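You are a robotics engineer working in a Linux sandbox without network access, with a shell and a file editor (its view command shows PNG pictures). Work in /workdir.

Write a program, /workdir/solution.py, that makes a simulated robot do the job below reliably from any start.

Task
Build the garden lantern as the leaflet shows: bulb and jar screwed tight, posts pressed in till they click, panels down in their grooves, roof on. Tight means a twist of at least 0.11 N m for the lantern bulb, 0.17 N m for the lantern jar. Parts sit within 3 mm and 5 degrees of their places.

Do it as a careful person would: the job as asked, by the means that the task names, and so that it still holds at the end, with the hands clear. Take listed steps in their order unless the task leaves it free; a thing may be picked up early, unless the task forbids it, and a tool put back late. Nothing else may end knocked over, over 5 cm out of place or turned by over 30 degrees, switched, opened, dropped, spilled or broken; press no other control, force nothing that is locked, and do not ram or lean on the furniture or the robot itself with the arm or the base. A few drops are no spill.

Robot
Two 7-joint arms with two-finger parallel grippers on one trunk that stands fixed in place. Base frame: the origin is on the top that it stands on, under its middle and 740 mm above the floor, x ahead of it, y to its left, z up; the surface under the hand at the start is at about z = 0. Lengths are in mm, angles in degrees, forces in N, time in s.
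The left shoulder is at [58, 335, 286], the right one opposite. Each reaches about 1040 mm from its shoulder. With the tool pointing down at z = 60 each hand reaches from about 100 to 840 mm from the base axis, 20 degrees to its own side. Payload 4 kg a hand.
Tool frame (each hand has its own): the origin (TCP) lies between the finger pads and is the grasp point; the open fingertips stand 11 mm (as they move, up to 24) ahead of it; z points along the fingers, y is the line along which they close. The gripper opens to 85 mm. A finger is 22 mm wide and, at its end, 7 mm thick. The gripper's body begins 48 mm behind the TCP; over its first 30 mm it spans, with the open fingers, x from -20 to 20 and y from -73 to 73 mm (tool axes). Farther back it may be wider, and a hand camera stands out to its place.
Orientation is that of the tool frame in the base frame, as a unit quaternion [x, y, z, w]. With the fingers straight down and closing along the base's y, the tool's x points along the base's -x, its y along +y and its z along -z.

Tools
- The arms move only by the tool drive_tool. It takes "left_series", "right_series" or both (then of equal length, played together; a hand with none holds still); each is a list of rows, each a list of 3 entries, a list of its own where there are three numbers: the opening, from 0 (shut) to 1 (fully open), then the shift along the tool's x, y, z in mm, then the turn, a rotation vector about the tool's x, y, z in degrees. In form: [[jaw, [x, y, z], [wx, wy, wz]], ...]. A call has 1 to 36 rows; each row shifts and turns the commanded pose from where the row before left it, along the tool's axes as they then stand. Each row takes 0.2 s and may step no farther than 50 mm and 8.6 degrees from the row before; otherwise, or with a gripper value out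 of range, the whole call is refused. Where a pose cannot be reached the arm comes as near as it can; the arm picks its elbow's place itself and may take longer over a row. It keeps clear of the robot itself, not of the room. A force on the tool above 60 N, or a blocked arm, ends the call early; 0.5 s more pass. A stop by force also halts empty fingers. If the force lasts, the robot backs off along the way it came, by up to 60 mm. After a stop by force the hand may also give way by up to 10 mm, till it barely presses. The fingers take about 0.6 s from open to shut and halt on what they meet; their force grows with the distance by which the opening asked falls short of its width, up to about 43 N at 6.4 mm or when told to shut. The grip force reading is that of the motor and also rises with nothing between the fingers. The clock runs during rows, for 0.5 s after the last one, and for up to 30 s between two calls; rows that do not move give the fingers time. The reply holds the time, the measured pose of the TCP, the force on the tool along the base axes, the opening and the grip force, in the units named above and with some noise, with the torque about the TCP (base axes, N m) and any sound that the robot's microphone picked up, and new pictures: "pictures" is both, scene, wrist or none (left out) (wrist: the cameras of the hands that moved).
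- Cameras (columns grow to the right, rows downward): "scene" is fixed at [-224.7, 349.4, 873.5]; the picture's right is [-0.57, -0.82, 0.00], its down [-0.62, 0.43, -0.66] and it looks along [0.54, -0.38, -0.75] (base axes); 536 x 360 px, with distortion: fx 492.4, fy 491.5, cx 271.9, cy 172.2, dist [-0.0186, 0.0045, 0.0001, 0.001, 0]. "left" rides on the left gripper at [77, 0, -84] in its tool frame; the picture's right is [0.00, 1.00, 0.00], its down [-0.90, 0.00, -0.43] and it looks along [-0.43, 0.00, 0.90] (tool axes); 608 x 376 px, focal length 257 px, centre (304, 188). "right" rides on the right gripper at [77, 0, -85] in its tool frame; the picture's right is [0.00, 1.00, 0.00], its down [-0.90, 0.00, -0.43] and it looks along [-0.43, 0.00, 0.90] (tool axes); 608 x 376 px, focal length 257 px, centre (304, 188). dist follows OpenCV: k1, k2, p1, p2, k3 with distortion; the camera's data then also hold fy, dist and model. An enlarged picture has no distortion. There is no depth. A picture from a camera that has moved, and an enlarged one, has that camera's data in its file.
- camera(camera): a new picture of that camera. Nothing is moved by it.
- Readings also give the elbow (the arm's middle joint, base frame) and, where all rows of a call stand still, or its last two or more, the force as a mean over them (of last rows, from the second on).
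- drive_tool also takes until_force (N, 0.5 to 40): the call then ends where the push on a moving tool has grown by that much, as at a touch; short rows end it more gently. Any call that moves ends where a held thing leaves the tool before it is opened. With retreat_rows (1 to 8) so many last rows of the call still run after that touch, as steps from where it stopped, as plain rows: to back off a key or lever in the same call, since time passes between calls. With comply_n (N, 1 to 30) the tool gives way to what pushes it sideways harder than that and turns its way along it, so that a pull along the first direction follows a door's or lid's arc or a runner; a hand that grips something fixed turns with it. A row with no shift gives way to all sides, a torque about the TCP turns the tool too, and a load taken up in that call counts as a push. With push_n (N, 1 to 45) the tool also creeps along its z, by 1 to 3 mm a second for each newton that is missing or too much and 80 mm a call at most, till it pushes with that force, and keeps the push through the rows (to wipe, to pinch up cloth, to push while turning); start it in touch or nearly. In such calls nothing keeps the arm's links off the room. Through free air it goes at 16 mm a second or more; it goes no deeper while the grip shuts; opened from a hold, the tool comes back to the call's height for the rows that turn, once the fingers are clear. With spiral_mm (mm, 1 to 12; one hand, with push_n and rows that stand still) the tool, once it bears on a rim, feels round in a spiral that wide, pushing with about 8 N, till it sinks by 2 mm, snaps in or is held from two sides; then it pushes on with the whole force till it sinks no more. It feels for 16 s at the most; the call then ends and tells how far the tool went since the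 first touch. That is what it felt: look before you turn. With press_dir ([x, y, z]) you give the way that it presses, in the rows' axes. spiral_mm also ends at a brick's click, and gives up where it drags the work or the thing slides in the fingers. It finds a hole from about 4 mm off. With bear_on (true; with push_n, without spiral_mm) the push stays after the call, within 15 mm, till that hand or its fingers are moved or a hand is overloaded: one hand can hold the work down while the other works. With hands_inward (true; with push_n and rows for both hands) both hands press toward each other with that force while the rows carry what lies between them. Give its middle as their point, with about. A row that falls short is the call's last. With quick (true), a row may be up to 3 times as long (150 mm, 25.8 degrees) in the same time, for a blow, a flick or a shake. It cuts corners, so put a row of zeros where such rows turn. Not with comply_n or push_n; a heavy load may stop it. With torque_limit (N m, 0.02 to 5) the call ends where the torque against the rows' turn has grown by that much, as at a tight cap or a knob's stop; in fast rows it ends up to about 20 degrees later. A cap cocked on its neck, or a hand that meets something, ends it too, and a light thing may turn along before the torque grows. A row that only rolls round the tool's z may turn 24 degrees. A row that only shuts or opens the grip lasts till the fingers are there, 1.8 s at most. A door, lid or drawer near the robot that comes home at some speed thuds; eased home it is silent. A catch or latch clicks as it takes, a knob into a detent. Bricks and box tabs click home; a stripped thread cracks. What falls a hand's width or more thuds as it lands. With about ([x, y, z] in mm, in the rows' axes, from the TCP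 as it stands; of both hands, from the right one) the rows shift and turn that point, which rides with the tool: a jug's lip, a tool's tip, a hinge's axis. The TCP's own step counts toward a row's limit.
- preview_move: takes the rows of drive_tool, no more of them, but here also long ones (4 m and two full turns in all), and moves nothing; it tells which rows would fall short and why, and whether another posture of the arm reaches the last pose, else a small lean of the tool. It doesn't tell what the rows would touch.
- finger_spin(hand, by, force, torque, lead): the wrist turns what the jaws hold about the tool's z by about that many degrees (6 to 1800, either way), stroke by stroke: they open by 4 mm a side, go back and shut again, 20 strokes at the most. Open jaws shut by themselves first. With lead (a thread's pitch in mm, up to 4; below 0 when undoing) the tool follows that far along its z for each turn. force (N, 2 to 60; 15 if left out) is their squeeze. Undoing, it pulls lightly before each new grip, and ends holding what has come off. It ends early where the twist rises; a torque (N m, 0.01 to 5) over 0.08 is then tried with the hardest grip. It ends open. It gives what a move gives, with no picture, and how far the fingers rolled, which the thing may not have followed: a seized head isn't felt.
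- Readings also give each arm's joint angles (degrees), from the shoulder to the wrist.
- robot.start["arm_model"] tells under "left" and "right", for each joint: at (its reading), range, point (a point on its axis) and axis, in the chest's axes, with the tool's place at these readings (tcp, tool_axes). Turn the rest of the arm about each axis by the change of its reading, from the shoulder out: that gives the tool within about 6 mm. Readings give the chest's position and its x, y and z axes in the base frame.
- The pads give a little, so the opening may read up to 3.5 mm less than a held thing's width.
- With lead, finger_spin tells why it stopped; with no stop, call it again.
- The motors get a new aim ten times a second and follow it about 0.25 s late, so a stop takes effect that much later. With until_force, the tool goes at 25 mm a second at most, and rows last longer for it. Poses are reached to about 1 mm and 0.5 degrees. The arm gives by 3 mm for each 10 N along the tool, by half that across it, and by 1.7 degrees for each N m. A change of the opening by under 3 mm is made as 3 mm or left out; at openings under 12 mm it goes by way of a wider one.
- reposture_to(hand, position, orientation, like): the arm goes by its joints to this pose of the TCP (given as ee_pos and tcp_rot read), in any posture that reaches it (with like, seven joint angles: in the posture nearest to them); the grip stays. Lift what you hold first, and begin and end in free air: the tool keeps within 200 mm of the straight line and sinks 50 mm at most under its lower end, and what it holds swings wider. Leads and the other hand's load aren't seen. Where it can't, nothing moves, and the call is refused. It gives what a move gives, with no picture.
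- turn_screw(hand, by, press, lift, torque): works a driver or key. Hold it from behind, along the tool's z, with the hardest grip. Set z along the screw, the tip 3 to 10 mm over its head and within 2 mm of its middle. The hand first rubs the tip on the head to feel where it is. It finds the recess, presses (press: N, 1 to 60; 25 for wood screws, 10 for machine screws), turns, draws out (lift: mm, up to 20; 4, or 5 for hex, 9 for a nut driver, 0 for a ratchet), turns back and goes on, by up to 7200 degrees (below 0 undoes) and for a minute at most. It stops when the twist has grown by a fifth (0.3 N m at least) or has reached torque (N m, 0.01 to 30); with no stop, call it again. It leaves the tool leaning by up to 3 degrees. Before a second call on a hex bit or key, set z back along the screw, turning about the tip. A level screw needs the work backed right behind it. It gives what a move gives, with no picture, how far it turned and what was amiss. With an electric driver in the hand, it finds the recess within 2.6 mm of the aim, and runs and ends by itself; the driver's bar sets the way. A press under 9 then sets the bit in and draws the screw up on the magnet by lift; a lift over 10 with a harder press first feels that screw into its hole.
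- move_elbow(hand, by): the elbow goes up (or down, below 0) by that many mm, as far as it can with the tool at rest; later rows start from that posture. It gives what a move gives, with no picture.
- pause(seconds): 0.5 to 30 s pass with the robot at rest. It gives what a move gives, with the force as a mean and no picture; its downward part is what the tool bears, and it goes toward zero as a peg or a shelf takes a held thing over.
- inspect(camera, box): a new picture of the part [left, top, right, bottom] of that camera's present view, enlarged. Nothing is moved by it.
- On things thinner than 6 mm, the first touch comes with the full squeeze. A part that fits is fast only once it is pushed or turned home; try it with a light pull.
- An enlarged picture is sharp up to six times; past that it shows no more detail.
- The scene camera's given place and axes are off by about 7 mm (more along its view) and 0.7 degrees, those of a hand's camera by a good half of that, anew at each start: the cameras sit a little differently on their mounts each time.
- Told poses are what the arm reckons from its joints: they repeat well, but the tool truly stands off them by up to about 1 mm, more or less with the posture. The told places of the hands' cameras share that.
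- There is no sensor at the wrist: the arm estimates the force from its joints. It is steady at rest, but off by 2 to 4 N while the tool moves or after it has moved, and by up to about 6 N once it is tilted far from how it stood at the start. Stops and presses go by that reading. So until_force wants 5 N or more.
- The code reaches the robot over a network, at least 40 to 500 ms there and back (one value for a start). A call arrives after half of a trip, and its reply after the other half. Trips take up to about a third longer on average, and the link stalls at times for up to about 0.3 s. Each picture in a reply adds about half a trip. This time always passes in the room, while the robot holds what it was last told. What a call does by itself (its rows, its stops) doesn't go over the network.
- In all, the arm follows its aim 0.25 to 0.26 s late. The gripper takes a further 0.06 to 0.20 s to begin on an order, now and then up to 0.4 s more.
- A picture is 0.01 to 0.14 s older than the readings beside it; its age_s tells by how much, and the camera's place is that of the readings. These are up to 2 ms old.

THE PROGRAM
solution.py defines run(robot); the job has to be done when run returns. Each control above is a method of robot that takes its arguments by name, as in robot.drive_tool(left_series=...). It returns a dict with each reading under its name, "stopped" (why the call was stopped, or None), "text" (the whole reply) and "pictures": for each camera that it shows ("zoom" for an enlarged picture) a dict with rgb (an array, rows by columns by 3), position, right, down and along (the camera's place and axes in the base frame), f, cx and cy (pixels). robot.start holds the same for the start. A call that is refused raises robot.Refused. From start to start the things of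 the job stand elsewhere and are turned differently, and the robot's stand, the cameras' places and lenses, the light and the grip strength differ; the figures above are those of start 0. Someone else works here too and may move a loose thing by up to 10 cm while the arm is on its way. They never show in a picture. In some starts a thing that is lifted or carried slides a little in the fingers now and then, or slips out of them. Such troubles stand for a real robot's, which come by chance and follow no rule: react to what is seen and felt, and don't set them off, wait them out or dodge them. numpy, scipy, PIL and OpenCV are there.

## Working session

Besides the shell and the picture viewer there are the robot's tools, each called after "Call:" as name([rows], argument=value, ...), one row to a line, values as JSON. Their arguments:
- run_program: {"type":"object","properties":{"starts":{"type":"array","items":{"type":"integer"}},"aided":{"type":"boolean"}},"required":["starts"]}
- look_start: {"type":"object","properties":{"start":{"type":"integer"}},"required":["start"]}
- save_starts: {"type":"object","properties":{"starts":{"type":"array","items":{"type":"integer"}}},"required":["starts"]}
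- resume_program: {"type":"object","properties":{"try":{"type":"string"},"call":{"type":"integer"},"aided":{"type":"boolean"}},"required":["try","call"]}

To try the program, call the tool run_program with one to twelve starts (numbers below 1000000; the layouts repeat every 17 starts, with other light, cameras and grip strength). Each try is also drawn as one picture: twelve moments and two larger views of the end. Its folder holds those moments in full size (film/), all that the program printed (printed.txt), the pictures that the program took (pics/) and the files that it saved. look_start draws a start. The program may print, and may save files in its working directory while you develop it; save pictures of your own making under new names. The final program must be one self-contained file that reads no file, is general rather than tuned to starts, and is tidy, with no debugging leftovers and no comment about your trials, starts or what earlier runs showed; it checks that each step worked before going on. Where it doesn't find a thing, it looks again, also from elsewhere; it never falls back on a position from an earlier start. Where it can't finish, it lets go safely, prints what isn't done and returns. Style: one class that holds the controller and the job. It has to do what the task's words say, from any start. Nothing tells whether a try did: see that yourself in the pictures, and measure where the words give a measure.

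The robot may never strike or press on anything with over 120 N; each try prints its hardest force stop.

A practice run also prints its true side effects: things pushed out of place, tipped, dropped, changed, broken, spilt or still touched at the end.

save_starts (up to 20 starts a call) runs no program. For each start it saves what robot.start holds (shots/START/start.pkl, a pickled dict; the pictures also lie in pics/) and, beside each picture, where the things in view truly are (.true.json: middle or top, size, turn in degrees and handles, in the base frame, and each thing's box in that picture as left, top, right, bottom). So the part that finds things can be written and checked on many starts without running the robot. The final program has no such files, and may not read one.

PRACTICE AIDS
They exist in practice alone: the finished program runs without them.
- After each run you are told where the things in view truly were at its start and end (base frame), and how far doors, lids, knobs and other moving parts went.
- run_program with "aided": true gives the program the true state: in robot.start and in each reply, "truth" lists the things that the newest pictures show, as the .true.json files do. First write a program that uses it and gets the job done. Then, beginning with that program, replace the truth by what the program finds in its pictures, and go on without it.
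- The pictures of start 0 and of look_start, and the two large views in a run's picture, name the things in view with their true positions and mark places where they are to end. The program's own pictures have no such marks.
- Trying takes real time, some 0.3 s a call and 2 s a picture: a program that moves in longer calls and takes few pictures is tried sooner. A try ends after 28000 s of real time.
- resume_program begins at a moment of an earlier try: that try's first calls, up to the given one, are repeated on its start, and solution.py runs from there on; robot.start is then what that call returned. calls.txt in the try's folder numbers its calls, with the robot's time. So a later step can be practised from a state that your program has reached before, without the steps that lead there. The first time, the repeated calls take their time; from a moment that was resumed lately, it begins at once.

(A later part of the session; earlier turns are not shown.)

```bash
cd /workdir && cat src/a_head.py src/b_shapes.py; sed -n 125,262p runs/046_start123/log.txt
```

```text
"""Builds the garden lantern with two arms. Lengths in mm, angles in degrees, poses as 4 x 4 matrices."""
from contextlib import suppress
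from types import SimpleNamespace as Record

import cv2
import numpy as np
from scipy import ndimage
from scipy.optimize import least_squares
from scipy.spatial import ConvexHull
from scipy.spatial.transform import Rotation

HANDS = ("left", "right")
OTHER = {"left": "right", "right": "left"}
SIDE = {"left": 1, "right": -1}
X, Y, Z = np.eye(3)
FULL_OPEN = 85.0


def shift(x=0.0, y=0.0, z=0.0):
    pose = np.eye(4)
    pose[:3, 3] = x, y, z
    return pose


def turn(axis, degrees):
    pose = np.eye(4)
    pose[:3, :3] = Rotation.from_rotvec(np.multiply(axis, degrees), degrees=True).as_matrix()
    return pose


def unit(v):
    return v / np.maximum(np.linalg.norm(v, axis=-1, keepdims=True), 1e-9)


def frame(origin, z, x):
    """The pose at origin with this z axis and its x axis as near to x as can be."""
    pose = shift(*origin)
    pose[:3, 2] = unit(np.asarray(z, float))
    pose[:3, 1] = unit(np.cross(pose[:3, 2], x))
    pose[:3, 0] = np.cross(pose[:3, 1], pose[:3, 2])
    return pose


def inverse(pose):
    return np.linalg.inv(pose)


def apply(pose, points):
    """Points moved by a pose, or by each of a batch of poses."""
    origin = pose[:, None, :3, 3] if pose.ndim == 3 else pose[:3, 3]
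    return np.asarray(points, float) @ np.swapaxes(pose[..., :3, :3], -1, -2) + origin


def rotvec(pose):
    return Rotation.from_matrix(pose[..., :3, :3]).as_rotvec(degrees=True)


def gap(a, b):
    """Distance and angle between two poses."""
    return np.linalg.norm(a[:3, 3] - b[:3, 3]), np.linalg.norm(rotvec(inverse(a) @ b))


def between(a, b, step, angle):
    """Evenly spaced poses on the straight way from a (left out) to b."""
    far, turned = gap(a, b)
    count = int(max(1, np.ceil(far / step), np.ceil(turned / angle)))
    spin = rotvec(inverse(a) @ b)
    return [shift(*(b[:3, 3] - a[:3, 3]) * s) @ a @ turn(spin, s) for s in np.arange(1, count + 1) / count]


def grid(*axes):
    return np.stack(np.meshgrid(*axes, indexing="ij"), -1).reshape(-1, len(axes)).astype(float)


def apart(a, a_radii, b, b_radii):
    """The least distance between two sets of balls, or between those of two batches."""
    squares = (a ** 2).sum(-1)[..., None] + (b ** 2).sum(-1)[..., None, :] - 2 * a @ np.swapaxes(b, -1, -2)
    return (np.sqrt(np.abs(squares)) - np.reshape(a_radii, (-1, 1)) - b_radii).min((-2, -1))


def either_way(limit):
    """Angles up to a limit, the smallest first."""
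    return sorted(range(-limit, limit + 1, 12), key=abs)


def cheapest_first(options):
    return sorted(options, key=lambda option: option[0])


DOWN = turn(Y, 180)
CAMERA = frame([77, 0, -85], Z, Y) @ turn(X, -25.5)  # a hand's camera in its tool frame, as designed

# How the colour changes outward across a thing's edge; ANY stands for any change.
DARK, WHITE, COLOURLESS, ANY = (1 / 3, 1 / 3, 1 / 3), (0, 0, -1), (0.8, 0, -1), (0, 0, 0)


def solid(points, tone=ANY):
    """A convex piece of a thing. One without a tone is not looked for in pictures."""
    points = np.asarray(points, float)
    low, high = points.min(0), points.max(0)
    planes = np.vstack([ConvexHull(points).equations, np.c_[np.eye(3), -high], np.c_[-np.eye(3), low]])
    return Record(points=points, planes=np.unique(planes.round(4), axis=0), low=low, high=high, tone=tone)


def square(side, z):
    return np.array([[1, 1, 0], [-1, 1, 0], [-1, -1, 0], [1, -1, 0]]) * side / 2 + Z * z


def circle(diameter, z, count=24):
    angles = np.linspace(0, 2 * np.pi, count, endpoint=False)
    return np.c_[np.cos(angles), np.sin(angles), 0 * angles] * diameter / 2 + Z * z


def stack(section, *levels, tone=ANY):
    """A convex piece through squares or circles given as (size, z)."""
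    return solid(np.vstack([section(*level) for level in levels]), tone)


def shape(*solids, marks=(), balls=()):
    """A thing: convex pieces, further outlines on it as (polygon, tone), and balls that cover it."""
    points = np.vstack([piece.points for piece in solids])
    return Record(solids=solids, marks=marks, balls=np.array(balls, float), points=points,
                  low=points.min(0), high=points.max(0))


BOARD_TOP, DECK, COLLAR_TOP, SOCKET_TOP = 9.0, 46.0, 58.5, 78.5
HOLES = square(90, DECK)
PANEL_FACE = [(x * a, y, z * b) for a, b in ((40.6, 53.5), (38.3, 56))
              for x, y, z in grid([-1, 1], [-1.5, 1.5], [-1, 1])]

# Parts have their origin in their middle and z upward as they stand in the lantern; the rest stand on their origin.
SHAPES = {
    "plinth": shape(stack(square, (132, 0), (132, 27), tone=None), stack(square, (120, 27), (120, DECK), tone=None),
                    stack(circle, (52, DECK), (52, COLLAR_TOP), tone=None),
                    stack(circle, (27, DECK), (27, SOCKET_TOP), tone=None),
                    marks=[(square(120, DECK), ANY), (circle(26.6, SOCKET_TOP), WHITE)]
                    + [(square(10.4, 0) + hole, DARK) for hole in HOLES]),
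    "bulb": shape(stack(circle, (16.6, -11), (28, 0.7), (31.3, 6.6), (31.3, 16.5), (29, 22), (22.2, 26.9), (12.3, 30),
                        (2, 31.2), tone=COLOURLESS),
                  stack(circle, (5.1, -31.5), (12.8, -27), (12.8, -11)),
                  balls=[[0, 0, 15, 16], [0, 0, 3, 16], [0, 0, -14, 8], [0, 0, -24, 7]]),
    "jar": shape(stack(circle, (43.5, -32.5), (50.4, -25.8), (50.4, 44.3), (48.6, 46.4), (44.4, 47.3)),
                 stack(circle, (41.7, -47.3), (43.5, -44.3), (43.5, -32.5)),
                 balls=grid([0], [0], [-27, -9, 9, 27], [29])),
    "post": shape(stack(square, (16, -48.5), (16, 63), (13, 66.5), tone=DARK),
                  stack(square, (10, -66.5), (10, -48.5), tone=DARK),
                  balls=grid([0], [0], np.linspace(-57, 57, 9), [12])),
    "panel": shape(solid(PANEL_FACE), balls=grid([-35, -12, 12, 35], [0], [-50, -25, 0, 25, 50], [8])),
    "roof": shape(stack(square, (136, -24.7), (136, -21.7), (20, 9), tone=DARK),
                  stack(square, (112.5, -35.7), (112.5, -24.7), tone=DARK),
                  stack(circle, (20, 9), (20, 31.7), tone=DARK), stack(circle, (27.5, 31.7), (27.5, 35.7), tone=DARK),
                  balls=grid([-55, -18, 18, 55], [-55, -18, 18, 55], [-22], [18])),
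    "board": shape(solid(grid([-140, 140], [-110, 110], [0, BOARD_TOP]))),
    "racks": shape(*[solid(grid([x - 11, x + 11], [-5, 95], [BOARD_TOP, 31])) for x in (-90, -30, 30, 90)],
                   solid(np.vstack([circle(29, BOARD_TOP), circle(29, 25)]) - [70, 70, 0])),
    "stands": shape(*[solid(grid([-108, -82], [y - 13, y + 13], [BOARD_TOP, 28])) for y in (-81, -27, 27, 81)]),
    "leaflet": shape(solid([(x, y, z) for x, z in ((-96.5, 0), (54, 265), (96.5, 0)) for y in (-210, 210)], WHITE)),
    "mast": shape(stack(circle, (88, 0), (88, 85)), solid(grid([-125, 73], [-27, 27], [75, 105])),
                  solid(np.vstack([circle(60, 100), circle(60, 900) - 170 * X]))),
    "foot": shape(stack(circle, (100, 0), (100, 100))),
    "unseen": shape(solid(grid([100, 800], [-700, 700], [0, 150])), solid(grid([560, 800], [-700, 700], [0, 270]))),
    "wall": shape(solid(grid([125, 300], [-1500, 1500], [0, 2000])), solid(grid([-1500, 300], [680, 900], [0, 2000]))),
}

LYING = turn(Y, -90)  # the thing's x points up
FLAT = turn(X, 90)  # the thing's y points up


def resting(cue, cut, height, band, spread, posture=np.eye(4), turns=360):
    """A way for a thing to rest: the cue that shows it, the height at which its section is looked for, the height of
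    its origin, the width of free space round it, how exact a find is, and the turn after which it looks the same."""
    return Record(cue=cue, cut=cut, pose=shift(z=height) @ posture, band=band, spread=spread, turns=turns)


RESTS = {
    "plinth": [resting("foreign", 44, 0, 14, [4, 4, 1, 0.2, 0.2, 3], turns=90)],
    "leaflet": [resting("foreign", 4, 0, 20, [8, 8, 1, 0.2, 0.2, 1.5])],
    "board": [resting("board", 8, 0, 16, [5, 5, 0.5, 0.1, 0.1, 2], turns=180)],
    "roof": [resting("dark", 19, 44.5, 12, [4, 4, 2, 4, 4, 3], turns=90)],
    "post": [resting("dark", 134, 76.5, 10, [3, 3, 1, 0.7, 0.7, 15], turns=90),
             resting("dark", 12, 12, 8, [5, 3, 5, 3, 3, 5], LYING)],
    "panel": [resting("pale", 119, 65, 8, [4, 2, 1, 1.5, 0.7, 3], turns=180),
              resting("pale", 78, 41, 8, [4, 3, 4, 1, 3, 7], LYING, 180),
              resting("pale", 9, 9, 10, [4, 7, 4, 7, 3, 7], FLAT, 180)],
    "bulb": [resting("white", 20, 20, 8, [5, 3, 4, 8, 8, 0.01], LYING)],
    "jar": [resting("glass", 30, 30, 10, [5, 3, 4, 5, 2, 0.01], LYING),
            resting("glass", 97, 52, 10, [3, 3, 5, 1, 1, 0.01], turns=1)],
}

# How a part is held. From its top: its width there, how far the fingertips reach down it, the step between rolls, and
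# how far the hand may rake in the pads' plane. Lying: the places along it, each with its width there and how far the
# fingertips pass its middle, and how far the hand may lean either way.
GRIPS = {
    "bulb": Record(width=31.2, depth=32, roll=6, rake=0, lean=36, sides=((8, 31.2, 11), (6, 31.2, 7), (-25, 12.8, 8))),
    "jar": Record(width=51.6, depth=28, roll=15, rake=0, lean=24,
                  sides=((0, 51.6, 17), (-12, 51.6, 14), (6, 51.6, 13))),
    "post": Record(width=16, depth=34, roll=90, rake=24, lean=0, sides=((0, 16, 5.5), (-20, 16, 5.5), (15, 16, 5.5))),
    "panel": Record(width=3, depth=48, roll=180, rake=36, lean=0, sides=((0, 81.2, -0.5), (-20, 81.2, -0.5))),
    "roof": Record(width=27.5, depth=19, roll=30, rake=12, lean=0, sides=()),
}

# The least score of a fit that counts.
LEAST_SCORE = {"plinth": 0.45, "bulb": 0.32, "jar": 0.5, "post": 0.58, "panel": 0.66, "roof": 0.5}
COUNTS = {"roof": 1, "post": 4, "panel": 4, "bulb": 1, "jar": 1}
SLOTS = {"racks": ("panel", [shift(x, 45, 65) @ turn(Z, 90) for x in (-90, -30, 30, 90)]),
         "stands": ("post", [shift(-95, y, 76.5) for y in (-81, -27, 27, 81)])}

# How a part goes in. Heights above its seat: where it is measured, where it meets the lantern, where it comes to rest.
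# Then the step between turns that look alike, the twist that tightens it (N m) and the push on its top (N).
FITTINGS = {
    "bulb": Record(hover=35, entry=19, rest=6, step=45, twist=0.25, push=6),
    "jar": Record(hover=90, entry=10, rest=4, step=45, twist=0.35, push=6),
    "post": Record(hover=55, entry=18, rest=3, step=90, twist=None, push=45),
    "panel": Record(hover=160, entry=115, rest=0, step=180, twist=None, push=10),
    "roof": Record(hover=35, entry=11, rest=0, step=90, twist=None, push=12),
}

# The leaflet's order, with each part's seat on the plinth.
STEPS = ([("bulb", shift(z=91)), ("jar", shift(z=96.5))] + [("post", shift(*hole + 48.5 * Z)) for hole in HOLES]
         + [("panel", turn(Z, yaw) @ shift(0, 45, 102)) for yaw in range(0, 360, 90)] + [("roof", shift(z=185.7))])


def lantern(count):
    """The plinth's shape with the parts of so many steps on it; of those, the dark ones show well."""
    pieces = [solid(apply(seat, piece.points), DARK if piece.tone == DARK else None)
              for kind, seat in STEPS[:count] for piece in SHAPES[kind].solids]
    return shape(*SHAPES["plinth"].solids, *pieces, marks=SHAPES["plinth"].marks)
  !drive_tool t 846.0 p [360.4 109.1 185.1] F [-1.9 -7.5 45.4] T [-0.57, 0.33, 0.11] w 0.0 j7 -25.4 | heard: snap
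pressed it -0.1 [-1.9 -7.5 45.4] clicks 1 846.0
DONE post 848.1
locate plinth [298.3  92.6  -0. ] z[ 0.   0.  57.3] x59.4 0.86 0.0 squint [0.2 0.  0.3] v 87
measure panel [227.3 373.6  67.2] z[-0.   0.5 57.3] x97.5 [0.96 0.93] 0.92 moved [1.5 0.9] v 88
measure panel [227.5 372.5  67.7] z[-0.2  0.5 57.3] x97.5 [0.89] 0.87 moved [1.2 0.2] v 90
pick left cost 288 short -0.3 width 2.7 [-71.1  30.2 -17.2 138.7 -23.6  42.4 -22.1] 879.3
locate plinth [298.3  92.8  -0. ] z[ 0.   0.  57.3] x59.3 0.86 0.0 squint [0.2 0.  0.5] v 91
locate plinth [298.3  92.   -0. ] z[ 0.   0.  57.3] x59.3 0.86 0.83 squint [ 0.2 -0.8  0.7] v 92
held panel change [ 0.1 -0.  -1.6] [0.1 0.4 0.3] [0.9, 0] v 94
lowered [-0.3  0.4  2.3] 914.8
locate plinth [298.3  91.8  -0. ] z[ 0.   0.  57.3] x59.4 0.87 0.81 squint [ 0.3 -1.   0.8] v 96
seat panel [2.2 5.8 1.4] z[ 0.1 -6.  57. ] x0.2 0.88
locate plinth [298.3  91.8  -0. ] z[ 0.   0.  57.3] x59.3 0.87 0.0 squint [ 0.3 -1.   0.8] v 98
measure panel [256.3 123.4 103. ] z[ 6.4 -3.3 56.8] x59.2 [0.74 0.83] 0.75 moved [3.9 1.3] v 99
measure panel [255.4 123.4 103.1] z[ 6.8 -3.6 56.8] x59.4 [0.91] 0.87 moved [0.9 0.5] v 101
pick left cost 18 short 1.0 width 5.4 [ -88.1  -32.8 -108.5  123.3  -37.1   56.8  -57.7] 939.9
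At 945 s: the panel was not gripped.
At  ['add_part', 'check_seat', 'pick']
find plinth [('[298.1  91.9  -0.9] z[-0.  -0.  57.3] x59.4', (0.58, 0.83), 6), ('[298.1  91.9  -0.9] z[-0.  -0.  57.3] x59.4', (0.58, 0.83), 7)]
   plinth [298.1  91.9  -0.9] z[-0.  -0.  57.3] x59.4 (0.58, 0.83)
   leaflet [608.7  50.1   4.8] z[ 0.1 -0.  57.3] x1.7 (0.78, 0.89)
   roof [ 375.3 -139.9   43.8] z[ 0.1  0.1 57.3] x47.9 (0.48, 0.76)
   board [323.2 340.4  -0.5] z[-0.  -0.1 57.3] x7.5 (0.71, 0.84)
   board [ 328.5 -213.    -0.5] z[-0.   0.1 57.3] x176.5 (0.56, 0.87)
   racks [323.2 340.4  -0.5] z[-0.  -0.1 57.3] x7.5 
   panel [227.2 373.6  63.1] z[-0.1 -0.5 57.3] x96.9 (1, 0.61)
   panel [287.7 380.9  65. ] z[-0.1  0.3 57.3] x97.6 (1, 0.94)
   panel [347.2 389.   66.1] z[-0.3 -0.3 57.3] x97.8 (1, 0.92)
   panel [406.7 396.8  66.3] z[-0.5 -0.3 57.3] x97.8 (1, 0.86)
   stands [ 328.5 -213.    -0.5] z[-0.   0.1 57.3] x-3.5 
locate plinth [298.1  91.9  -0. ] z[ 0.   0.  57.3] x59.4 0.88 0.0 squint [-0.2  1.   1. ] v 112
pressed it -0.4 [-0.3 -1.   9.6] clicks 0 1076.4
locate plinth [298.2  91.9  -0. ] z[ 0.   0.  57.3] x59.3 0.89 0.82 squint [-0.1  1.   1. ] v 113
seat panel [-0.  -0.2  0.2] z[ 0.1 -0.2 57.3] x0.0 0.97
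pressed it -0.3 [-1.6 -1.5 10.1] clicks 0 1093.4
DONE panel 1095.6
locate plinth [298.2  91.9  -0. ] z[ 0.   0.  57.3] x59.3 0.85 0.0 squint [ 0.3 -0.6  0.6] v 115
measure panel [230.2 374.3  63.2] z[-2.1  0.3 57.3] x97.0 [0.26 0.75] 0.47 moved [3.  2.2] v 116
At 1125 s: the panel is not where it was.
At  ['add_part', 'fetch', 'pick', 'measure']
find plinth [('[298.   91.9  -0.8] z[ 0.  -0.1 57.3] x59.4', (0.55, 0.82), 7)]
   plinth [298.   91.9  -0.8] z[ 0.  -0.1 57.3] x59.4 (0.55, 0.82)
   leaflet [608.9  50.3   4.6] z[ 0.2 -0.2 57.3] x1.7 (0.77, 0.93)
   roof [ 375.1 -139.9   43.7] z[-0.1 -0.  57.3] x47.9 (0.51, 0.75)
   board [323.3 340.3  -0.8] z[ 0.   0.1 57.3] x7.5 (0.7, 0.85)
   board [ 328.5 -213.1   -0.5] z[ 0.1  0.  57.3] x176.5 (0.58, 0.85)
   racks [323.3 340.3  -0.8] z[ 0.   0.1 57.3] x7.5 
   panel [287.9 380.7  65.1] z[-0.3 -0.  57.3] x97.8 (1, 0.9)
   panel [347.3 388.7  65.4] z[-0.5 -0.1 57.3] x97.4 (1, 0.93)
   panel [406.3 396.6  65.5] z[-0.1 -0.2 57.3] x97.5 (1, 0.94)
   stands [ 328.5 -213.1   -0.5] z[ 0.1  0.  57.3] x-3.5 
locate plinth [298.   91.9  -0. ] z[ 0.   0.  57.3] x59.4 0.85 0.0 squint [-0.1 -1.2  0.7] v 128
measure panel [346.3 389.2  65.3] z[ 0.  -0.1 57.3] x97.6 [0.96 0.98] 0.96 moved [1.2 0.6] v 129
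measure panel [346.  389.5  65.4] z[ 0.1 -0.1 57.3] x97.4 [0.93] 0.92 moved [0.4 0.2] v 131
pick left cost 0 short -1.2 width 2.7 [ -61.2   42.8  -73.   130.5 -123.4  -50.9   32.6] 1235.2
locate plinth [298.1  91.8   0. ] z[ 0.   0.  57.3] x59.4 0.85 0.0 squint [-0.1 -1.2  0.7] v 132
locate plinth [298.1  92.2  -0. ] z[ 0.   0.  57.3] x59.4 0.88 0.88 squint [-0.1 -0.8  0.7] v 133
held panel change [-0.3 -0.1  0.7] [ 0.1 -0.4  0.2] [0.84, 0] v 135
lowered [ 0.6 -0.   1.4] 1270.4
locate plinth [298.   91.9  -0. ] z[ 0.   0.  57.3] x59.5 0.87 0.81 squint [-0.2 -1.   0.7] v 137
seat panel [ 2.1  3.4 -2.8] z[-0.1 -4.2 57.1] x-0.1 0.98
locate plinth [297.9  91.9   0. ] z[ 0.   0.  57.3] x59.4 0.87 0.0 squint [-0.2 -1.   0.7] v 139
measure panel [271.6  51.3  99.3] z[ 2.1  3.6 57.1] x149.3 [0.99 0.98] 0.99 moved [0.2 0.2] v 140
measure panel [271.4  51.   99.3] z[ 2.   3.5 57.2] x149.4 [0.99] 0.99 moved [0.4 0.2] v 142
pick left cost 37 short 0.1 width 3.7 [   0.3   54.2  -86.6  118.9 -121.3  -69.    97.9] 1298.2
At 1302 s: the panel stood askew.
At  ['add_part', 'check_seat']
find plinth [('[298.3  91.6  -1. ] z[-0.   0.1 57.3] x59.5', (0.62, 0.78), 7)]
   plinth [298.3  91.6  -1. ] z[-0.   0.1 57.3] x59.5 (0.62, 0.78)
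   leaflet [609.3  50.1   3.3] z[ 0.3 -0.2 57.3] x1.7 (0.61, 0.96)
   roof [ 375.2 -140.2   43.7] z[-0.  -0.3 57.3] x48.0 (0.5, 0.74)
   board [ 328.4 -212.9   -0.4] z[ 0.1  0.  57.3] x176.5 (0.57, 0.86)
   board [323.4 340.5  -1.3] z[-0.1  0.2 57.3] x7.4 (0.5, 0.83)
   stands [ 328.4 -212.9   -0.4] z[ 0.1  0.  57.3] x-3.5 
   racks [323.4 340.5  -1.3] z[-0.1  0.2 57.3] x7.4 
   panel [287.9 381.   63.6] z[ 0.3  0.  57.3] x97.5 (1, 0.9)
   panel [ 55.4 458.8  56.9] z[ 14.1 -55.3   4.9] x35.8 (0.29, 0.89)
locate plinth [298.3  91.6  -0. ] z[ 0.   0.  57.3] x59.5 0.85 0.0 squint [-0.  -1.4  0.9] v 150
locate plinth [298.1  92.1  -0. ] z[ 0.   0.  57.3] x59.4 0.78 0.86 squint [-0.2 -0.8  0.9] v 151
held panel change [-3.  -0.1  3.8] [ 0.  -0.   0.4] [0.86, 0] v 153
lowered [0.4 0.  1.1] 1386.5
! let go force [-2.  -7.4 -1.4]
locate plinth [298.2  91.9  -0. ] z[ 0.   0.  57.3] x59.4 0.86 0.79 squint [ 0.  -1.   0.9] v 155
seat panel [ 2.3  3.3 -3. ] z[-0.2 -4.2 57.1] x-0.1 0.98
locate plinth [298.2  91.9   0. ] z[ 0.   0.  57.3] x59.3 0.85 0.0 squint [ 0.  -1.   0.9] v 157
measure panel [269.7  52.7  99.2] z[ 2.2  3.4 57.2] x149.3 [0.86 0.92] 0.87 moved [2.4 0.2] v 158
measure panel [269.5  52.3  99.3] z[ 2.1  3.2 57.2] x149.4 [0.99] 0.99 moved [0.4 0.2] v 160
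pick left cost 35 short 0.3 width 3.7 [   0.3   53.3  -86.1  119.3 -121.9  -68.1   98.2] 1413.4
At 1418 s: the panel stood askew.
At  ['add_part', 'check_seat']
locate plinth [298.2  91.8   0. ] z[ 0.   0.  57.3] x59.3 0.91 0.0 squint [ 0.  -1.   0.9] v 161
locate plinth [298.1  91.6  -0. ] z[ 0.   0.  57.3] x59.3 0.84 0.89 squint [-0.1 -1.3  0.9] v 162
held panel change [-4.8 -0.1  3.9] [0.  0.  0.2] [0.88, 0] v 164
lowered [-0.1 -0.1  1.2] 1448.3
! let go force [-0.8 -4.4  1. ]
locate plinth [297.9  91.8  -0. ] z[ 0.   0.  57.3] x59.3 0.86 0.8 squint [-0.3 -1.   0.9] v 166
seat panel [ 2.9  2.4 -3. ] z[-0.3 -2.5 57.2] x-0.2 0.98
pressed it -0.3 [ 1.2  0.8 10.1] clicks 0 1465.0
DONE panel 1467.1
locate plinth [297.9  91.8   0. ] z[ 0.   0.  57.3] x59.3 0.85 0.0 squint [-0.3 -1.   0.9] v 168
measure panel [286.9 381.   64.7] z[-0.1  0.1 57.3] x97.5 [0.93 0.98] 0.95 moved [1.5 0.5] v 169
measure panel [287.  382.5  64.7] z[-0.4  0.  57.3] x97.7 [0.91] 0.91 moved [1.5 0.3] v 171
pick left cost 96 short -1.0 width 2.7 [ -80.5   44.2  -78.4  138.5 -130.   -41.8   47.9] 1500.2
locate plinth [297.9  91.8   0. ] z[ 0.   0.  57.3] x59.3 0.84 0.0 squint [-0.3 -1.   0.9] v 172
locate plinth [298.1  92.   -0. ] z[ 0.   0.  57.3] x59.3 0.84 0.83 squint [-0.1 -0.8  0.8] v 173
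held panel change [-0.9 -0.1  1.2] [ 0.1 -0.1 -0. ] [0.88, 0] v 175
lowered [-0.2  0.3  0.6] 1538.5
! let go force [ 4.5 -2.5  2. ]
locate plinth [297.9  92.2  -0. ] z[ 0.   0.  57.3] x59.3 0.8 0.83 squint [-0.2 -0.6  0.8] v 177
seat panel [-0.  -0.3  0.1] z[-0.  -0.3 57.3] x-0.1 0.9
pressed it -0.3 [ 0.9 -1.   9.8] clicks 0 1555.5
DONE panel 1557.7
locate plinth [297.9  92.2  -0. ] z[ 0.   0.  57.3] x59.3 0.82 0.0 squint [-0.2 -0.6  0.8] v 179
measure panel [ 33.7 447.   76.7] z[  2.5 -57.2   2.8] x48.1 [0.46 0.2 ] 0.3 moved [31.6 14.7] v 180
At 1587 s: the panel is not where it was.
At  ['add_part', 'fetch', 'pick', 'measure']
find plinth [('[298.   91.8  -0.9] z[-0.  -0.1 57.3] x59.3', (0.54, 0.77), 9)]
   plinth [298.   91.8  -0.9] z[-0.  -0.1 57.3] x59.3 (0.54, 0.77)
   leaflet [608.7  50.5   5.1] z[ 0.1 -0.1 57.3] x1.7 (0.58, 0.93)
   roof [ 375.2 -139.8   43.9] z[-0.1  0.2 57.3] x48.0 (0.51, 0.74)
   board [323.2 340.5  -1. ] z[-0.   0.1 57.3] x7.5 (0.78, 0.87)
   board [ 328.5 -213.1   -0.5] z[-0.  -0.  57.3] x176.5 (0.56, 0.87)
   racks [323.2 340.5  -1. ] z[-0.   0.1 57.3] x7.5 
   panel [406.4 396.3  65.2] z[ 0.2  0.3 57.3] x97.4 (1, 0.89)
   stands [ 328.5 -213.1   -0.5] z[-0.  -0.  57.3] x-3.5 
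locate plinth [298.   91.8  -0. ] z[ 0.   0.  57.3] x59.3 0.81 0.0 squint [ 0.3 -0.9  0.9] v 192
measure panel [406.  397.2  65.1] z[ 0.1  0.  57.3] x97.5 [0.91 0.98] 0.94 moved [0.9 0.3] v 193
measure panel [406.  396.8  65.2] z[ 0.1  0.  57.3] x97.4 [0.95] 0.94 moved [0.4 0.1] v 195
pick left cost 0 short -0.5 width 2.7 [-33.5  28.5 -29.9 120.6  23.6  36.5  69.7] 1677.9
locate plinth [297.9  91.6   0. ] z[ 0.   0.  57.3] x59.3 0.81 0.0 squint [ 0.3 -0.9  0.9] v 196
locate plinth [298.   91.7  -0. ] z[ 0.   0.  57.3] x59.2 0.82 0.73 squint [ 0.4 -0.9  0.8] v 197
held panel change [ 0.7 -0.2  0.8] [0.  0.  0.1] [0.86, 0] v 199
lowered [ 0.6 -0.6  1. ] 1713.1
locate plinth [297.8  91.7  -0. ] z[ 0.   0.  57.3] x59.2 0.85 0.65 squint [ 0.1 -1.   1. ] v 201
seat panel [ 0.   0.4 -2. ] z[ 0.7  0.4 57.3] x0.2 0.97
pressed it -0.3 [-2.   0.4  8.7] clicks 0 1729.8
DONE panel 1731.9
```

```bash
cd /workdir && grep -h "seat panel" runs/046_start*/log.txt; grep -n -E "held panel|lowered|seat panel|askew|pressed" runs/046_start117/log.txt; cat pv.py; ls runs/046_start123/pics | head -300 | tr '\n' ' ' | head -c 1500
```

```text
seat panel [-0.2 -0.2  0.9] z[-0.5  0.8 57.3] x0.2 0.88
seat panel [-0.   0.7  0.8] z[ 0.3 -0.  57.3] x-0.1 0.96
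seat panel [-0.  -0.6  0.7] z[ 0.3 -0.2 57.3] x-0.0 0.89
seat panel [0.  0.  1.3] z[-0.3 -0.  57.3] x-0.1 0.93
seat panel [ 0.  -0.5  0.7] z[-0.1  0.5 57.3] x0.0 0.84
seat panel [-0.  -0.4  0.7] z[ 0.   0.  57.3] x-0.2 0.83
seat panel [-4.1  2.7 -2.9] z[-0.2 -3.3 57.2] x0.3 0.96
seat panel [0.  0.2 1.2] z[-0.1  0.2 57.3] x0.0 0.88
seat panel [ 0.  -0.5  0.9] z[-0.8  0.6 57.3] x-0.0 0.97
seat panel [ 0.  -0.2 -1.4] z[ 0.3 -0.2 57.3] x-0.4 0.95
seat panel [0.  0.3 1.3] z[ 0.6 -0.1 57.3] x-0.3 0.83
seat panel [-0.   0.1  0.5] z[-0.4  0.1 57.3] x-0.0 0.98
seat panel [ 0.  -0.4  0. ] z[ 0.  -0.4 57.3] x0.2 0.98
seat panel [ 0.  -0.2 -1.6] z[-0.4 -0.3 57.3] x-0.1 0.97
seat panel [0.  0.3 0.2] z[ 0.   0.3 57.3] x0.1 0.86
seat panel [-0.  -0.5 -0.6] z[ 0.2 -0.5 57.3] x0.3 0.94
seat panel [-0.   1.1  1.3] z[ 1.6  0.2 57.3] x-1.7 0.85
seat panel [ 0.2 -0.6  4.3] z[-2.7 -0.1 57.2] x1.8 0.93
seat panel [-0.   0.3 -1.9] z[-2.4  0.2 57.2] x0.2 0.96
seat panel [4.2 0.5 1.4] z[ 3.4  0.2 57.2] x2.6 0.95
seat panel [0.2 0.7 0.6] z[ 0.7  0.2 57.3] x2.4 0.91
seat panel [0.  0.2 0.8] z[-0.  -0.1 57.3] x-0.2 0.89
seat panel [0.1 0.2 2.2] z[ 0.6 -0.1 57.3] x-0.2 0.97
seat panel [-0.  -1.5  0.8] z[-0.1  1.9 57.3] x0.1 0.89
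seat panel [ 0.  -0.1  0. ] z[ 0.   0.2 57.3] x-0.0 0.99
seat panel [-0.  -0.1  0.8] z[-0.1  0.2 57.3] x-0.4 0.83
seat panel [0.  0.4 0. ] z[-0.   0.2 57.3] x0.0 0.99
seat panel [-0.  -0.5  1. ] z[ 0.3  0.2 57.3] x-0.1 0.8
seat panel [-0.  -0.6  0. ] z[ 0.  -0.1 57.3] x0.1 0.99
seat panel [ 0. -0.  1.] z[-0.   0.1 57.3] x-0.1 0.93
seat panel [0.  0.1 0. ] z[ 0.   0.  57.3] x-0.1 0.99
seat panel [0.  0.5 1. ] z[ 0.   0.1 57.3] x0.2 0.85
seat panel [ 0.  -0.3  0. ] z[ 0.  -0.  57.3] x0.0 0.99
seat panel [-0.  -0.   0.2] z[-0.1  0.1 57.3] x-0.0 0.97
seat panel [ 0.  -0.5  0.3] z[-0.   0.  57.3] x0.1 0.96
seat panel [ 0.  -0.5  0.8] z[ 0.2 -0.  57.3] x0.1 0.95
seat panel [-0.   0.5  1.1] z[-0.  -0.  57.3] x0.0 0.98
seat panel [ 3.1 -0.2  2.8] z[-0.2 -0.  57.3] x-0.6 0.92
seat panel [0.  0.4 0.9] z[-0.   0.2 57.3] x0.2 0.87
seat panel [ 0.   0.4 -0. ] z[ 0.  -0.2 57.3] x-0.1 0.98
seat panel [-0.  -0.2  1. ] z[-0.1  0.2 57.3] x0.2 0.98
seat panel [2.2 5.8 1.4] z[ 0.1 -6.  57. ] x0.2 0.88
seat panel [-0.  -0.2  0.2] z[ 0.1 -0.2 57.3] x0.0 0.97
seat panel [ 2.1  3.4 -2.8] z[-0.1 -4.2 57.1] x-0.1 0.98
seat panel [ 2.3  3.3 -3. ] z[-0.2 -4.2 57.1] x-0.1 0.98
seat panel [ 2.9  2.4 -3. ] z[-0.3 -2.5 57.2] x-0.2 0.98
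seat panel [-0.  -0.3  0.1] z[-0.  -0.3 57.3] x-0.1 0.9
seat panel [ 0.   0.4 -2. ] z[ 0.7  0.4 57.3] x0.2 0.97
seat panel [-0.   0.2  1.1] z[ 0.1  0.2 57.3] x-0.0 0.95
seat panel [ 0.1 -0.8  1.1] z[-1.7  0.9 57.3] x0.0 0.98
seat panel [0.  0.  1.3] z[ 0.   0.1 57.3] x0.2 0.82
seat panel [0.  0.2 0.9] z[ 0.1  0.2 57.3] x-0.3 0.91
4:pressed it -0.5 [-0.8 -1.8  6.7] clicks 0 90.8
9:pressed it -0.3 [-1.5  1.7  6.6] clicks 0 132.4
39:lowered [1.6 0.2 8. ] 228.1
53:pressed it -0.2 [-1.5  2.6  7.4] clicks 0 344.7
85:lowered [-0.8  1.5  4.2] 543.8
95:pressed it 0.9 [-0.6  0.9  5.7] clicks 0 615.7
104:lowered [-0.7  0.3  1.6] 668.5
108:pressed it 0.3 [-3.1 -9.4 44.1] clicks 1 684.0
117:lowered [-0.5 -0.4  4.6] 737.7
121:pressed it 0.0 [-1.7 -8.5 45.4] clicks 1 752.8
130:lowered [ 0.7 -0.   4.7] 797.7
134:pressed it 0.2 [-4.3 -7.  44.3] clicks 1 812.0
159:lowered [1.  0.1 0.5] 913.4
163:pressed it 0.3 [-4.  -8.2 45.1] clicks 1 928.2
171:held panel change [-0.8  0.1 -0.6] [-0.3 -0.2 -1. ] [0.81, 0] v 121
172:lowered [-0.6  1.3  0.8] 1006.6
174:seat panel [-0.   1.1  1.3] z[ 1.6  0.2 57.3] x-1.7 0.85
175:pressed it -0.2 [1.  0.7 8.6] clicks 0 1021.3
183:held panel change [-3.7  0.   0.2] [ 0.1 -1.  -0.2] [0.88, 0] v 132
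184:lowered [ -0.1  -0.5 113.3] 1089.5
185:lowered [ 2.2 -2.   0.3] 1110.1
188:seat panel [ 0.2 -0.6  4.3] z[-2.7 -0.1 57.2] x1.8 0.93
189:pressed it -0.4 [-2.7  4.3  8.3] clicks 0 1125.7
197:held panel change [-3.5  0.1 -1.4] [ 0.  -1.   0.1] [0.88, 0] v 143
198:lowered [  1.4   0.1 112.8] 1169.3
199:lowered [ 4.2  1.3 -0.6] 1182.2
201:seat panel [-0.   0.3 -1.9] z[-2.4  0.2 57.2] x0.2 0.96
202:pressed it -0.5 [-3.6  3.   9.4] clicks 0 1197.4
210:held panel change [ 4.1 -0.  -1.7] [-0.1  1.5 -0.4] [0.84, 0] v 154
211:lowered [ 0.9 -1.9 77. ] 1248.6
213:lowered [ 1.4 -4.  -0.9] 1257.5
215:seat panel [4.2 0.5 1.4] z[ 3.4  0.2 57.2] x2.6 0.95
220:At 1286 s: the panel stood askew.
224:held panel change [-3.4 -0.1 -3.7] [-0.1 -1.5 -0.7] [0.81, 0] v 165
225:lowered [ -0.3   0.3 114.8] 1305.9
226:lowered [ 1.2 -3.3 -0.7] 1324.4
228:seat panel [0.2 0.7 0.6] z[ 0.7  0.2 57.3] x2.4 0.91
229:pressed it -0.5 [-1.4  2.5 10.4] clicks 0 1339.2
238:lowered [-0.1  1.1  5.8] 1386.8
239:lowered [ 0.2  1.9 -0.6] 1405.2
242:pressed it -0.1 [-0.7 -2.  10.9] clicks 0 1419.7
"""pv.py run cols n n n ... : montage of the program's saved views -> v/a.png"""
import sys,pickle,cv2,numpy as np
run,cols=sys.argv[1],int(sys.argv[2]);ims=[]
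for a in sys.argv[3:]:
    r=run
    if '/' in a: r,a=a.split('/')
    rot=a.endswith('r');a=a.rstrip('r')
    d=pickle.load(open(f'runs/{r}/v{int(a):03d}.pkl','rb'));im=d['rgb'][...,::-1]
    im=(im[::-1,::-1] if rot else im).copy();cv2.putText(im,f"{r} {a} {d['hand']} t={d['clock']}",(4,14),0,.45,(0,255,255));ims.append(im)
while len(ims)%cols:ims.append(ims[0]*0)
cv2.imwrite('v/a.png',np.vstack([np.hstack(ims[i:i+cols]) for i in range(0,len(ims),cols)]))
000_left.json 000_left.png 000_right.json 000_right.png 000_scene.json 000_scene.png 015_zoom.json 015_zoom.png 017_zoom.json 017_zoom.png 020_zoom.json 020_zoom.png 025_zoom.json 025_zoom.png 027_zoom.json 027_zoom.png 031_zoom.json 031_zoom.png 034_zoom.json 034_zoom.png 036_zoom.json 036_zoom.png 041_zoom.json 041_zoom.png 044_zoom.json 044_zoom.png 050_zoom.json 050_zoom.png 053_zoom.json 053_zoom.png 055_zoom.json 055_zoom.png 058_zoom.json 058_zoom.png 070_zoom.json 070_zoom.png 075_zoom.json 075_zoom.png 077_zoom.json 077_zoom.png 080_zoom.json 080_zoom.png 091_zoom.json 091_zoom.png 094_zoom.json 094_zoom.png 096_zoom.json 096_zoom.png 098_zoom.json 098_zoom.png 110_zoom.json 110_zoom.png 111_zoom.json 111_zoom.png 123_zoom.json 123_zoom.png 131_zoom.json 131_zoom.png 132_zoom.json 132_zoom.png 133_zoom.json 133_zoom.png 134_zoom.json 134_zoom.png 145_zoom.json 145_zoom.png 146_zoom.json 146_zoom.png 172_zoom.json 172_zoom.png 174_zoom.json 174_zoom.png 176_zoom.json 176_zoom.png 179_zoom.json 179_zoom.png 186_zoom.json 186_zoom.png 189_zoom.json 189_zoom.png 190_zoom.json 190_zoom.png 191_zoom.json 191_zoom.png 193_zoom.json 193_zoom.png 202_zoom.json 202_zoom.png 203_zoom.json 203_zoom.png 240_zoom.json 240_zoom.png 242_zoom.json 242_zoom.png 244_zoom.json 244_zoom.png 247_zoom.json 247_zoom.png 254_zoom.json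 254_zoom.png 262_zoom.json 262_zoom.png 263_zoom.json 263_zoom.png 264_zoom.json 264_zoom.png 265_zoom.json 265_zoom.png 273_zoom.json 273_zoom.png 274_zoom.js
```

```bash
cd /workdir && python pv.py 046_start123 2 95 96 136 137 165 166 && ls runs/046_start123 | grep -v pkl; ls runs/046_start123/film; cat src/c_arm.py
```

```text
calls.txt
film
film.png
log.txt
pics
printed.txt
solution.py
step0.ck
step1.ck
step10.ck
step11.ck
step2.ck
step3.ck
step4.ck
step5.ck
step6.ck
step7.ck
step8.ck
step9.ck
00_0s.png
01_53s.png
02_95s.png
03_179s.png
04_253s.png
05_462s.png
06_638s.png
07_926s.png
08_1090s.png
09_1354s.png
10_1583s.png
11_1854s.png


class LanternBuilder:
    def __init__(self, robot):
        self.robot = robot
        self.start = robot.start
        self.now = dict(robot.start)
        self.opening = {hand: FULL_OPEN for hand in HANDS}
        self.held = {hand: None for hand in HANDS}
        self.mount = {hand: CAMERA for hand in HANDS}
        self.offset = {hand: np.zeros(3) for hand in HANDS}  # from a hand's told places to the common ones
        self.squint = {hand: np.zeros(3) for hand in HANDS}  # the same for its camera, in the posture it watches in
        self.level = {hand: 0.0 for hand in HANDS}  # how much too high a hand feels the plinth's deck
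        self.aim = {hand: self.pose(hand) for hand in HANDS}
        self.shapes = dict(SHAPES)  # the plinth's shape grows by each part that is built in
        self.things = []
        self.plinth = None
        self.done = 0  # steps
        self.survey = []
        self.misses = []  # finds that a close look did not bear out
        self.clicks = 0  # heard in this step
        self.has_hovered = False  # whether this step's part has been over its seat
        self.random = np.random.default_rng(0)

    # ---------------------------------------------------------------- readings

    def call(self, control, **arguments):
        reply = getattr(self.robot, control)(**arguments)
        self.now.update(reply)
        self.clicks += any(sound in reply["text"].partition("heard:")[2] for sound in ("snap", "click"))
        if 'heard' in reply['text'] or reply['stopped'] and 'as was asked' not in reply['stopped']: brief(self, arguments.get('hand', 'left' if 'left_series' in arguments else 'right'), '  !' + control)  #DBG
        for hand, thing in self.held.items():
            if thing and self.width(hand) < thing.width / 2:
                self.held[hand] = None
                self.forget(thing)
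                raise RuntimeError(f"the {thing.kind} has left the {hand} hand")
        return reply

    def pose(self, hand):
        pose = shift(*self.offset[hand] + self.now[hand + "_ee_pos"])
        pose[:3, :3] = Rotation.from_quat(self.now[hand + "_tcp_rot"]).as_matrix()
        return pose

    def joints(self, hand):
        return np.array(self.now[hand + "_joint angles"], float)

    def width(self, hand):
        return float(self.now[hand + "_grip_width"])

    def force(self, hand):
        return np.array(self.now[hand + "_contact_force"], float)

    # ---------------------------------------------------------------- arm model

    def forward(self, hand, postures):
        """Tool poses, joint places and joint axes for a batch of postures."""
        model = self.start["arm_model"][hand]
        chest = shift(*self.offset[hand] + self.start["chest position"])
        chain = np.tile(chest, (len(postures), 1, 1))
        angles = np.radians(postures - model["at"])
        points, axes = [], []
        for point, axis, angle in zip(np.array(model["point"]), unit(np.array(model["axis"])), angles.T):
            points.append(chain[:, :3, :3] @ point + chain[:, :3, 3])
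            axes.append(chain[:, :3, :3] @ axis)
            twist = np.zeros((4, 4))
            twist[:3, :3] = np.cross(np.eye(3), axis)
            twist[:3, 3] = -twist[:3, :3] @ point
            angle = angle[:, None, None]
            chain = chain @ (np.eye(4) + np.sin(angle) * twist + (1 - np.cos(angle)) * (twist @ twist))
        tool = frame(model["tcp"], model["tool_axes"][2], model["tool_axes"][0])
        return chain @ tool, np.stack(points, 1), np.stack(axes, 1)

    def step_toward(self, hand, postures, goal, damping=1e-5):
        """One least-motion step toward a tool pose, as the controller takes it, and the error before it."""
        tool, points, axes = self.forward(hand, postures)
        jacobian = np.concatenate([np.cross(axes, tool[:, None, :3, 3] - points) / 1000, axes], 2)
        error = np.hstack([(goal[:3, 3] - tool[:, :3, 3]) / 1000,
                           np.radians(rotvec(goal[:3, :3] @ tool[:, :3, :3].transpose(0, 2, 1)))])
        square = jacobian.transpose(0, 2, 1) @ jacobian + damping * np.eye(6)
        change = np.degrees(jacobian @ np.linalg.solve(square, error[..., None]))[..., 0]
        change /= np.maximum(1, np.abs(change).max(1, keepdims=True) / 30)
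        return postures + change, np.linalg.norm(error, axis=1)

    def limits(self, hand):
        return np.array(self.start["arm_model"][hand]["range"], float).T

    def within_reach(self, hand, poses):
        """Whether these tool poses keep the wrist neither too near to the shoulder nor too far from it."""
        tool, points, _ = self.forward(hand, self.joints(hand)[None])
        wrist = apply(inverse(tool[0]), points[0, 5])
        return all(268 < np.linalg.norm(apply(pose, wrist) - points[0, 1]) < 725 for pose in poses)

    def postures_for(self, hand, goal, count=120):
        """Postures that put the tool at a pose."""
        low, high = self.limits(hand)
        postures = self.random.uniform(low + 20, high - 20, (count, 7))
        postures[:, 1] *= 0.6
        postures[:count // 3] = self.joints(hand) + self.random.normal(0, 25, (count // 3, 7))
        for damping in [1e-2] * 12 + [1e-4] * 12:
            postures, error = self.step_toward(hand, postures, goal, damping)
            postures = np.clip((postures + 180) % 360 - 180, low + 4, high - 4)
        return postures[error < 1e-3]

    def follow(self, hand, postures, poses):
        """How postures go on along straight moves through poses: the tracks and their room to the joint ends."""
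        low, high = self.limits(hand)
        track, room = [postures], np.full(len(postures), np.inf)
        for a, b in zip(poses, poses[1:]):
            for pose in between(a, b, 20, 6):
                for _ in range(2):
                    postures, error = self.step_toward(hand, postures, pose)
                room[(error > 0.015) | (np.abs(postures - track[-1]).max(1) > 16)] = -1
                track.append(postures)
        track = np.array(track)
        return track, np.minimum(room, np.minimum(track - low, high - track).min((0, 2)))

    # ---------------------------------------------------------------- clearance

    @staticmethod
    def fingertip(width):
        """How far the fingertips stand ahead of the TCP at an opening."""
        return np.sqrt(57.15 ** 2 - (width / 2 - 5) ** 2) - 32.7

    def hand_balls(self, width):
        """The hand as balls (x, y, z, radius) in the tool frame."""
        half, tip = width / 2, self.fingertip(width)
        outer = np.linspace([half + 23, tip - 53], [57 + width / 10, -65 - width * 0.29], 5)
        inner = np.linspace([half + 8, tip - 49], [13, -80], 5)
        finger = np.vstack([grid([-7.5, 0, 7.5], [half + 3.5], tip - np.array([3, 10, 18, 26, 34]), [4]),
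                            grid([-3, 3], [half + 8], tip - np.array([10, 19, 28, 37]), [5]),
                            [[x, y, z, 8] for x in (-10, 10) for y, z in np.vstack([outer, inner])],
                            [[0, 12, -65, 17], [0, 26, -84, 18], [56, 28, -151, 21]]])
        body = [[0, 0, -125, 43], [0, 0, -160, 42], [0, 0, -195, 41], [-42, 0, -95, 19], [-42, 0, -112, 19],
                [81, 0, -99, 20], [55, 0, -116, 12], [56, 0, -151, 21]]
        return np.vstack([finger, finger * [1, -1, 1, 1], body])

    def load_balls(self, hand):
        thing = self.held[hand]
        if thing is None:
            return np.zeros((0, 4))
        balls = self.shapes[thing.kind].balls
        return np.column_stack([apply(thing.in_hand, balls[:, :3]), balls[:, 3]])

    @staticmethod
    def arm_balls(tool, points):
        """Centres of balls of 50 mm radius along column (4), upper arm (7), forearm (6) and wrist (2)."""
        foot = points[:, 0] * [1, 1, 0]
        flange = tool[:, :3, 3] - 230 * tool[:, :3, 2]
        corners = [foot, points[:, 1], points[:, 3], points[:, 5], flange]
        return np.concatenate([np.linspace(a, b, count + 1, axis=1)[:, 1:]
                               for a, b, count in zip(corners, corners[1:], (4, 7, 6, 2))], 1)

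    def distance(self, points, skip=(), table=True):
        """Distance from points to the nearest thing that stands in the room."""
        nearest = points[..., 2].copy() if table else np.full(points.shape[:-1], np.inf)
        for thing in self.things:
            if any(thing is other for other in (*skip, *self.held.values())):
                continue
            form = self.shapes[thing.kind]
            local = apply(inverse(thing.pose), points)
            near = ((local > form.low - 120) & (local < form.high + 120)).all(-1)
            for piece in form.solids:
                depth = (local[near] @ piece.planes[:, :3].T + piece.planes[:, 3]).max(1)
                nearest[near] = np.minimum(nearest[near], depth)
        return nearest

    def hand_clearance(self, poses, balls, skip=()):
        return (self.distance(apply(np.asarray(poses), balls[:, :3]), skip) - balls[:, 3]).min(1)

    def clearance(self, hand, postures, at_work=False):
        """Room round an arm: to the things, to the other arm and to itself.

        At work, its hand may come close to the things and to a hand that holds one.
        """
        other = OTHER[hand]
        tool, points, _ = self.forward(other, self.joints(other)[None])
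        theirs = np.vstack([self.hand_balls(self.width(other)), self.load_balls(other)])
        centres = np.vstack([self.arm_balls(tool, points)[0], apply(tool[0], theirs[:, :3])])
        radii = np.r_[np.full(4, 50), np.full(15, 62), theirs[:, 3]]
        tool, points, _ = self.forward(hand, postures)
        arm = self.arm_balls(tool, points)
        mine = np.vstack([self.hand_balls(self.width(hand)), self.load_balls(hand)])
        placed = apply(tool, mine[:, :3])
        room = [self.distance(arm[:, 4:]).min(1) - 50, apart(arm[:, 4:], 50, centres, radii),
                apart(placed, mine[:, 3], arm[:, :10], 55)]
        if not at_work:
            room.append(self.hand_clearance(tool, mine))
        if not (at_work and self.held[other]):
            room.append(apart(placed, mine[:, 3], centres, radii))
        return np.min(room, 0)

    # ---------------------------------------------------------------- moves

    def rate_postures(self, hand, postures, poses):
        """The cost of beginning straight moves through poses in each posture; infinite where they fail."""
        track, room = self.follow(hand, postures, poses)
        cost = np.full(len(postures), np.inf)
        usable = np.flatnonzero(room > 3)
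        if len(usable):
            track = track[np.unique(np.linspace(0, len(track) - 1, 5).astype(int))][:, usable]
            free = self.clearance(hand, track.reshape(-1, 7), at_work=len(poses) > 1).reshape(len(track), -1).min(0)
            elbow = self.forward(hand, track[-1])[1][:, 3]
            cost[usable] = (np.where(free > 12, 0, np.inf) + 2 * np.maximum(0, 60 - free)
                            + 6 * np.maximum(0, 20 - room[usable])
                            + 0.4 * np.maximum(0, 300 - SIDE[hand] * elbow[:, 1])
                            + 0.4 * np.maximum(0, 500 - elbow[:, 2]))
        return cost

    def choose_postures(self, hand, poses):
        """Postures for poses[0] from which straight moves lead through the others, best first, with their costs."""
        postures = self.postures_for(hand, poses[0])
        if not len(postures):
            return postures, np.zeros(0)
        cost = self.rate_postures(hand, postures, poses) + 0.3 * np.linalg.norm(postures - self.joints(hand), axis=1)
        order = np.argsort(cost)[:np.isfinite(cost).sum()]
        return postures[order], cost[order]

    def route(self, hand, goal):
        """Corners of a clear way in joint space to a posture, or None."""
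        start = self.joints(hand)
        ends = self.clearance(hand, np.array([start, goal])) - 3

        def clear(a, b):
            way = np.linspace(a, b, int(np.abs(b - a).max() / 3) + 2)
            need = np.minimum(ends[0] + 0.3 * np.abs(way - start).max(1), ends[1] + 0.3 * np.abs(way - goal).max(1))
            need = np.minimum(need, 30)
            return all((self.clearance(hand, way[part]) >= need[part]).all() for part in (np.s_[::5], np.s_[:]))

        if clear(start, goal):
            return [goal]
        low, high = self.limits(hand)
        spread = np.linspace(8, 60, 300)[:, None] * self.random.normal(size=(300, 7))
        vias = np.clip(start + (goal - start) * self.random.uniform(0, 1, (300, 1)) + spread, low + 8, high - 8)
        trees = [[start]], [[goal]]
        for via in vias[self.clearance(hand, vias) > 45][:100]:
            links = []
            for tree in trees:
                nearest = sorted(tree, key=lambda way: np.linalg.norm(way[-1] - via) + 30 * len(way))[:3]
                links.append(next((way for way in nearest if clear(way[-1], via)), None))
                tree += [links[-1] + [via]] if links[-1] else []
            if all(links):
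                return links[0][1:] + [via] + links[1][::-1]
        return None

    def travel(self, hand, *poses):
        """Goes through free air to poses[0], in a posture fit for straight moves through the rest, if it can."""
        self.squint[hand] = np.zeros(3)
        postures, costs = self.choose_postures(hand, poses)
        track, room = self.follow(hand, self.joints(hand)[None], [self.aim[hand], poses[0]])
        if room[0] > 3 and self.rate_postures(hand, track[-1], poses)[0] < min(costs, default=1e3) + 40:
            free = self.clearance(hand, track[:, 0])
            if free.min() >= min(25, free[0] - 2, free[-1] - 2):
                self.line(hand, poses[0])
                if gap(self.pose(hand), poses[0])[0] < 5:
                    return True
        for goal in postures[:6]:
            corners = self.route(hand, goal)
            if corners and all(self.swing(hand, corner) for corner in corners):
                return not self.line(hand, poses[0])
        return False

    def swing(self, hand, goal):
        """Moves by the joints to a posture; tells whether it got there."""
        start = self.joints(hand)
        way = np.linspace(start, goal, int(np.abs(goal - start).max() / 50) + 2)[1:]
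        for posture, pose in zip(way, self.forward(hand, way)[0]):
            try:
                self.call("reposture_to", hand=hand, position=(pose[:3, 3] - self.offset[hand]).tolist(),
                          orientation=Rotation.from_matrix(pose[:3, :3]).as_quat().tolist(), like=posture.tolist())
            except self.robot.Refused:
                return False
            self.aim[hand] = pose
            if self.now["stopped"] or np.abs(self.joints(hand) - posture).max() > 25:
                self.aim[hand] = self.pose(hand)
                return False
        return True

    def rows(self, hand, poses, step, angle):
        rows, last = [], self.aim[hand]
        for goal in poses:
            for pose in between(last, goal, step, angle):
                change = inverse(last) @ pose
                rows.append([self.opening[hand] / FULL_OPEN, change[:3, 3].tolist(), rotvec(change).tolist()])
                last = pose
        return rows

    def line(self, hand, *poses, step=35.0, angle=7.0, rest=2, **options):
        """Straight moves through poses, then rows at rest; returns why the move was stopped, or None."""
        rows = self.rows(hand, poses + poses[-1:] * rest, step, angle)
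        for first in range(0, len(rows), 36):
            self.call("drive_tool", **{hand + "_series": rows[first:first + 36]}, **options)
            if self.now["stopped"]:
                break
        far, turned = gap(self.pose(hand), poses[-1])
        on_course = not self.now["stopped"] and not {"push_n", "comply_n"} & set(options) and far < 15 and turned < 4
        self.aim[hand] = poses[-1] if on_course else self.pose(hand)
        return self.now["stopped"]

    def settle(self, hand, pose):
        """Moves gently to a pose near by and makes up for what the arm falls short."""
        for _ in range(2):
            self.line(hand, pose, step=8, angle=3)
            self.aim[hand] = self.pose(hand)

    def rise(self, hand, height, **options):
        return self.line(hand, shift(z=height) @ self.aim[hand], **options)

    def push_down(self, hand, force, **options):
        self.line(hand, self.aim[hand], rest=12, push_n=force, press_dir=(-self.aim[hand][2, :3]).tolist(), **options)

    def grip(self, hand, opening):
        self.opening[hand] = float(np.clip(opening, 0, FULL_OPEN))
        self.line(hand, self.aim[hand], rest=1)
        return self.width(hand)
```

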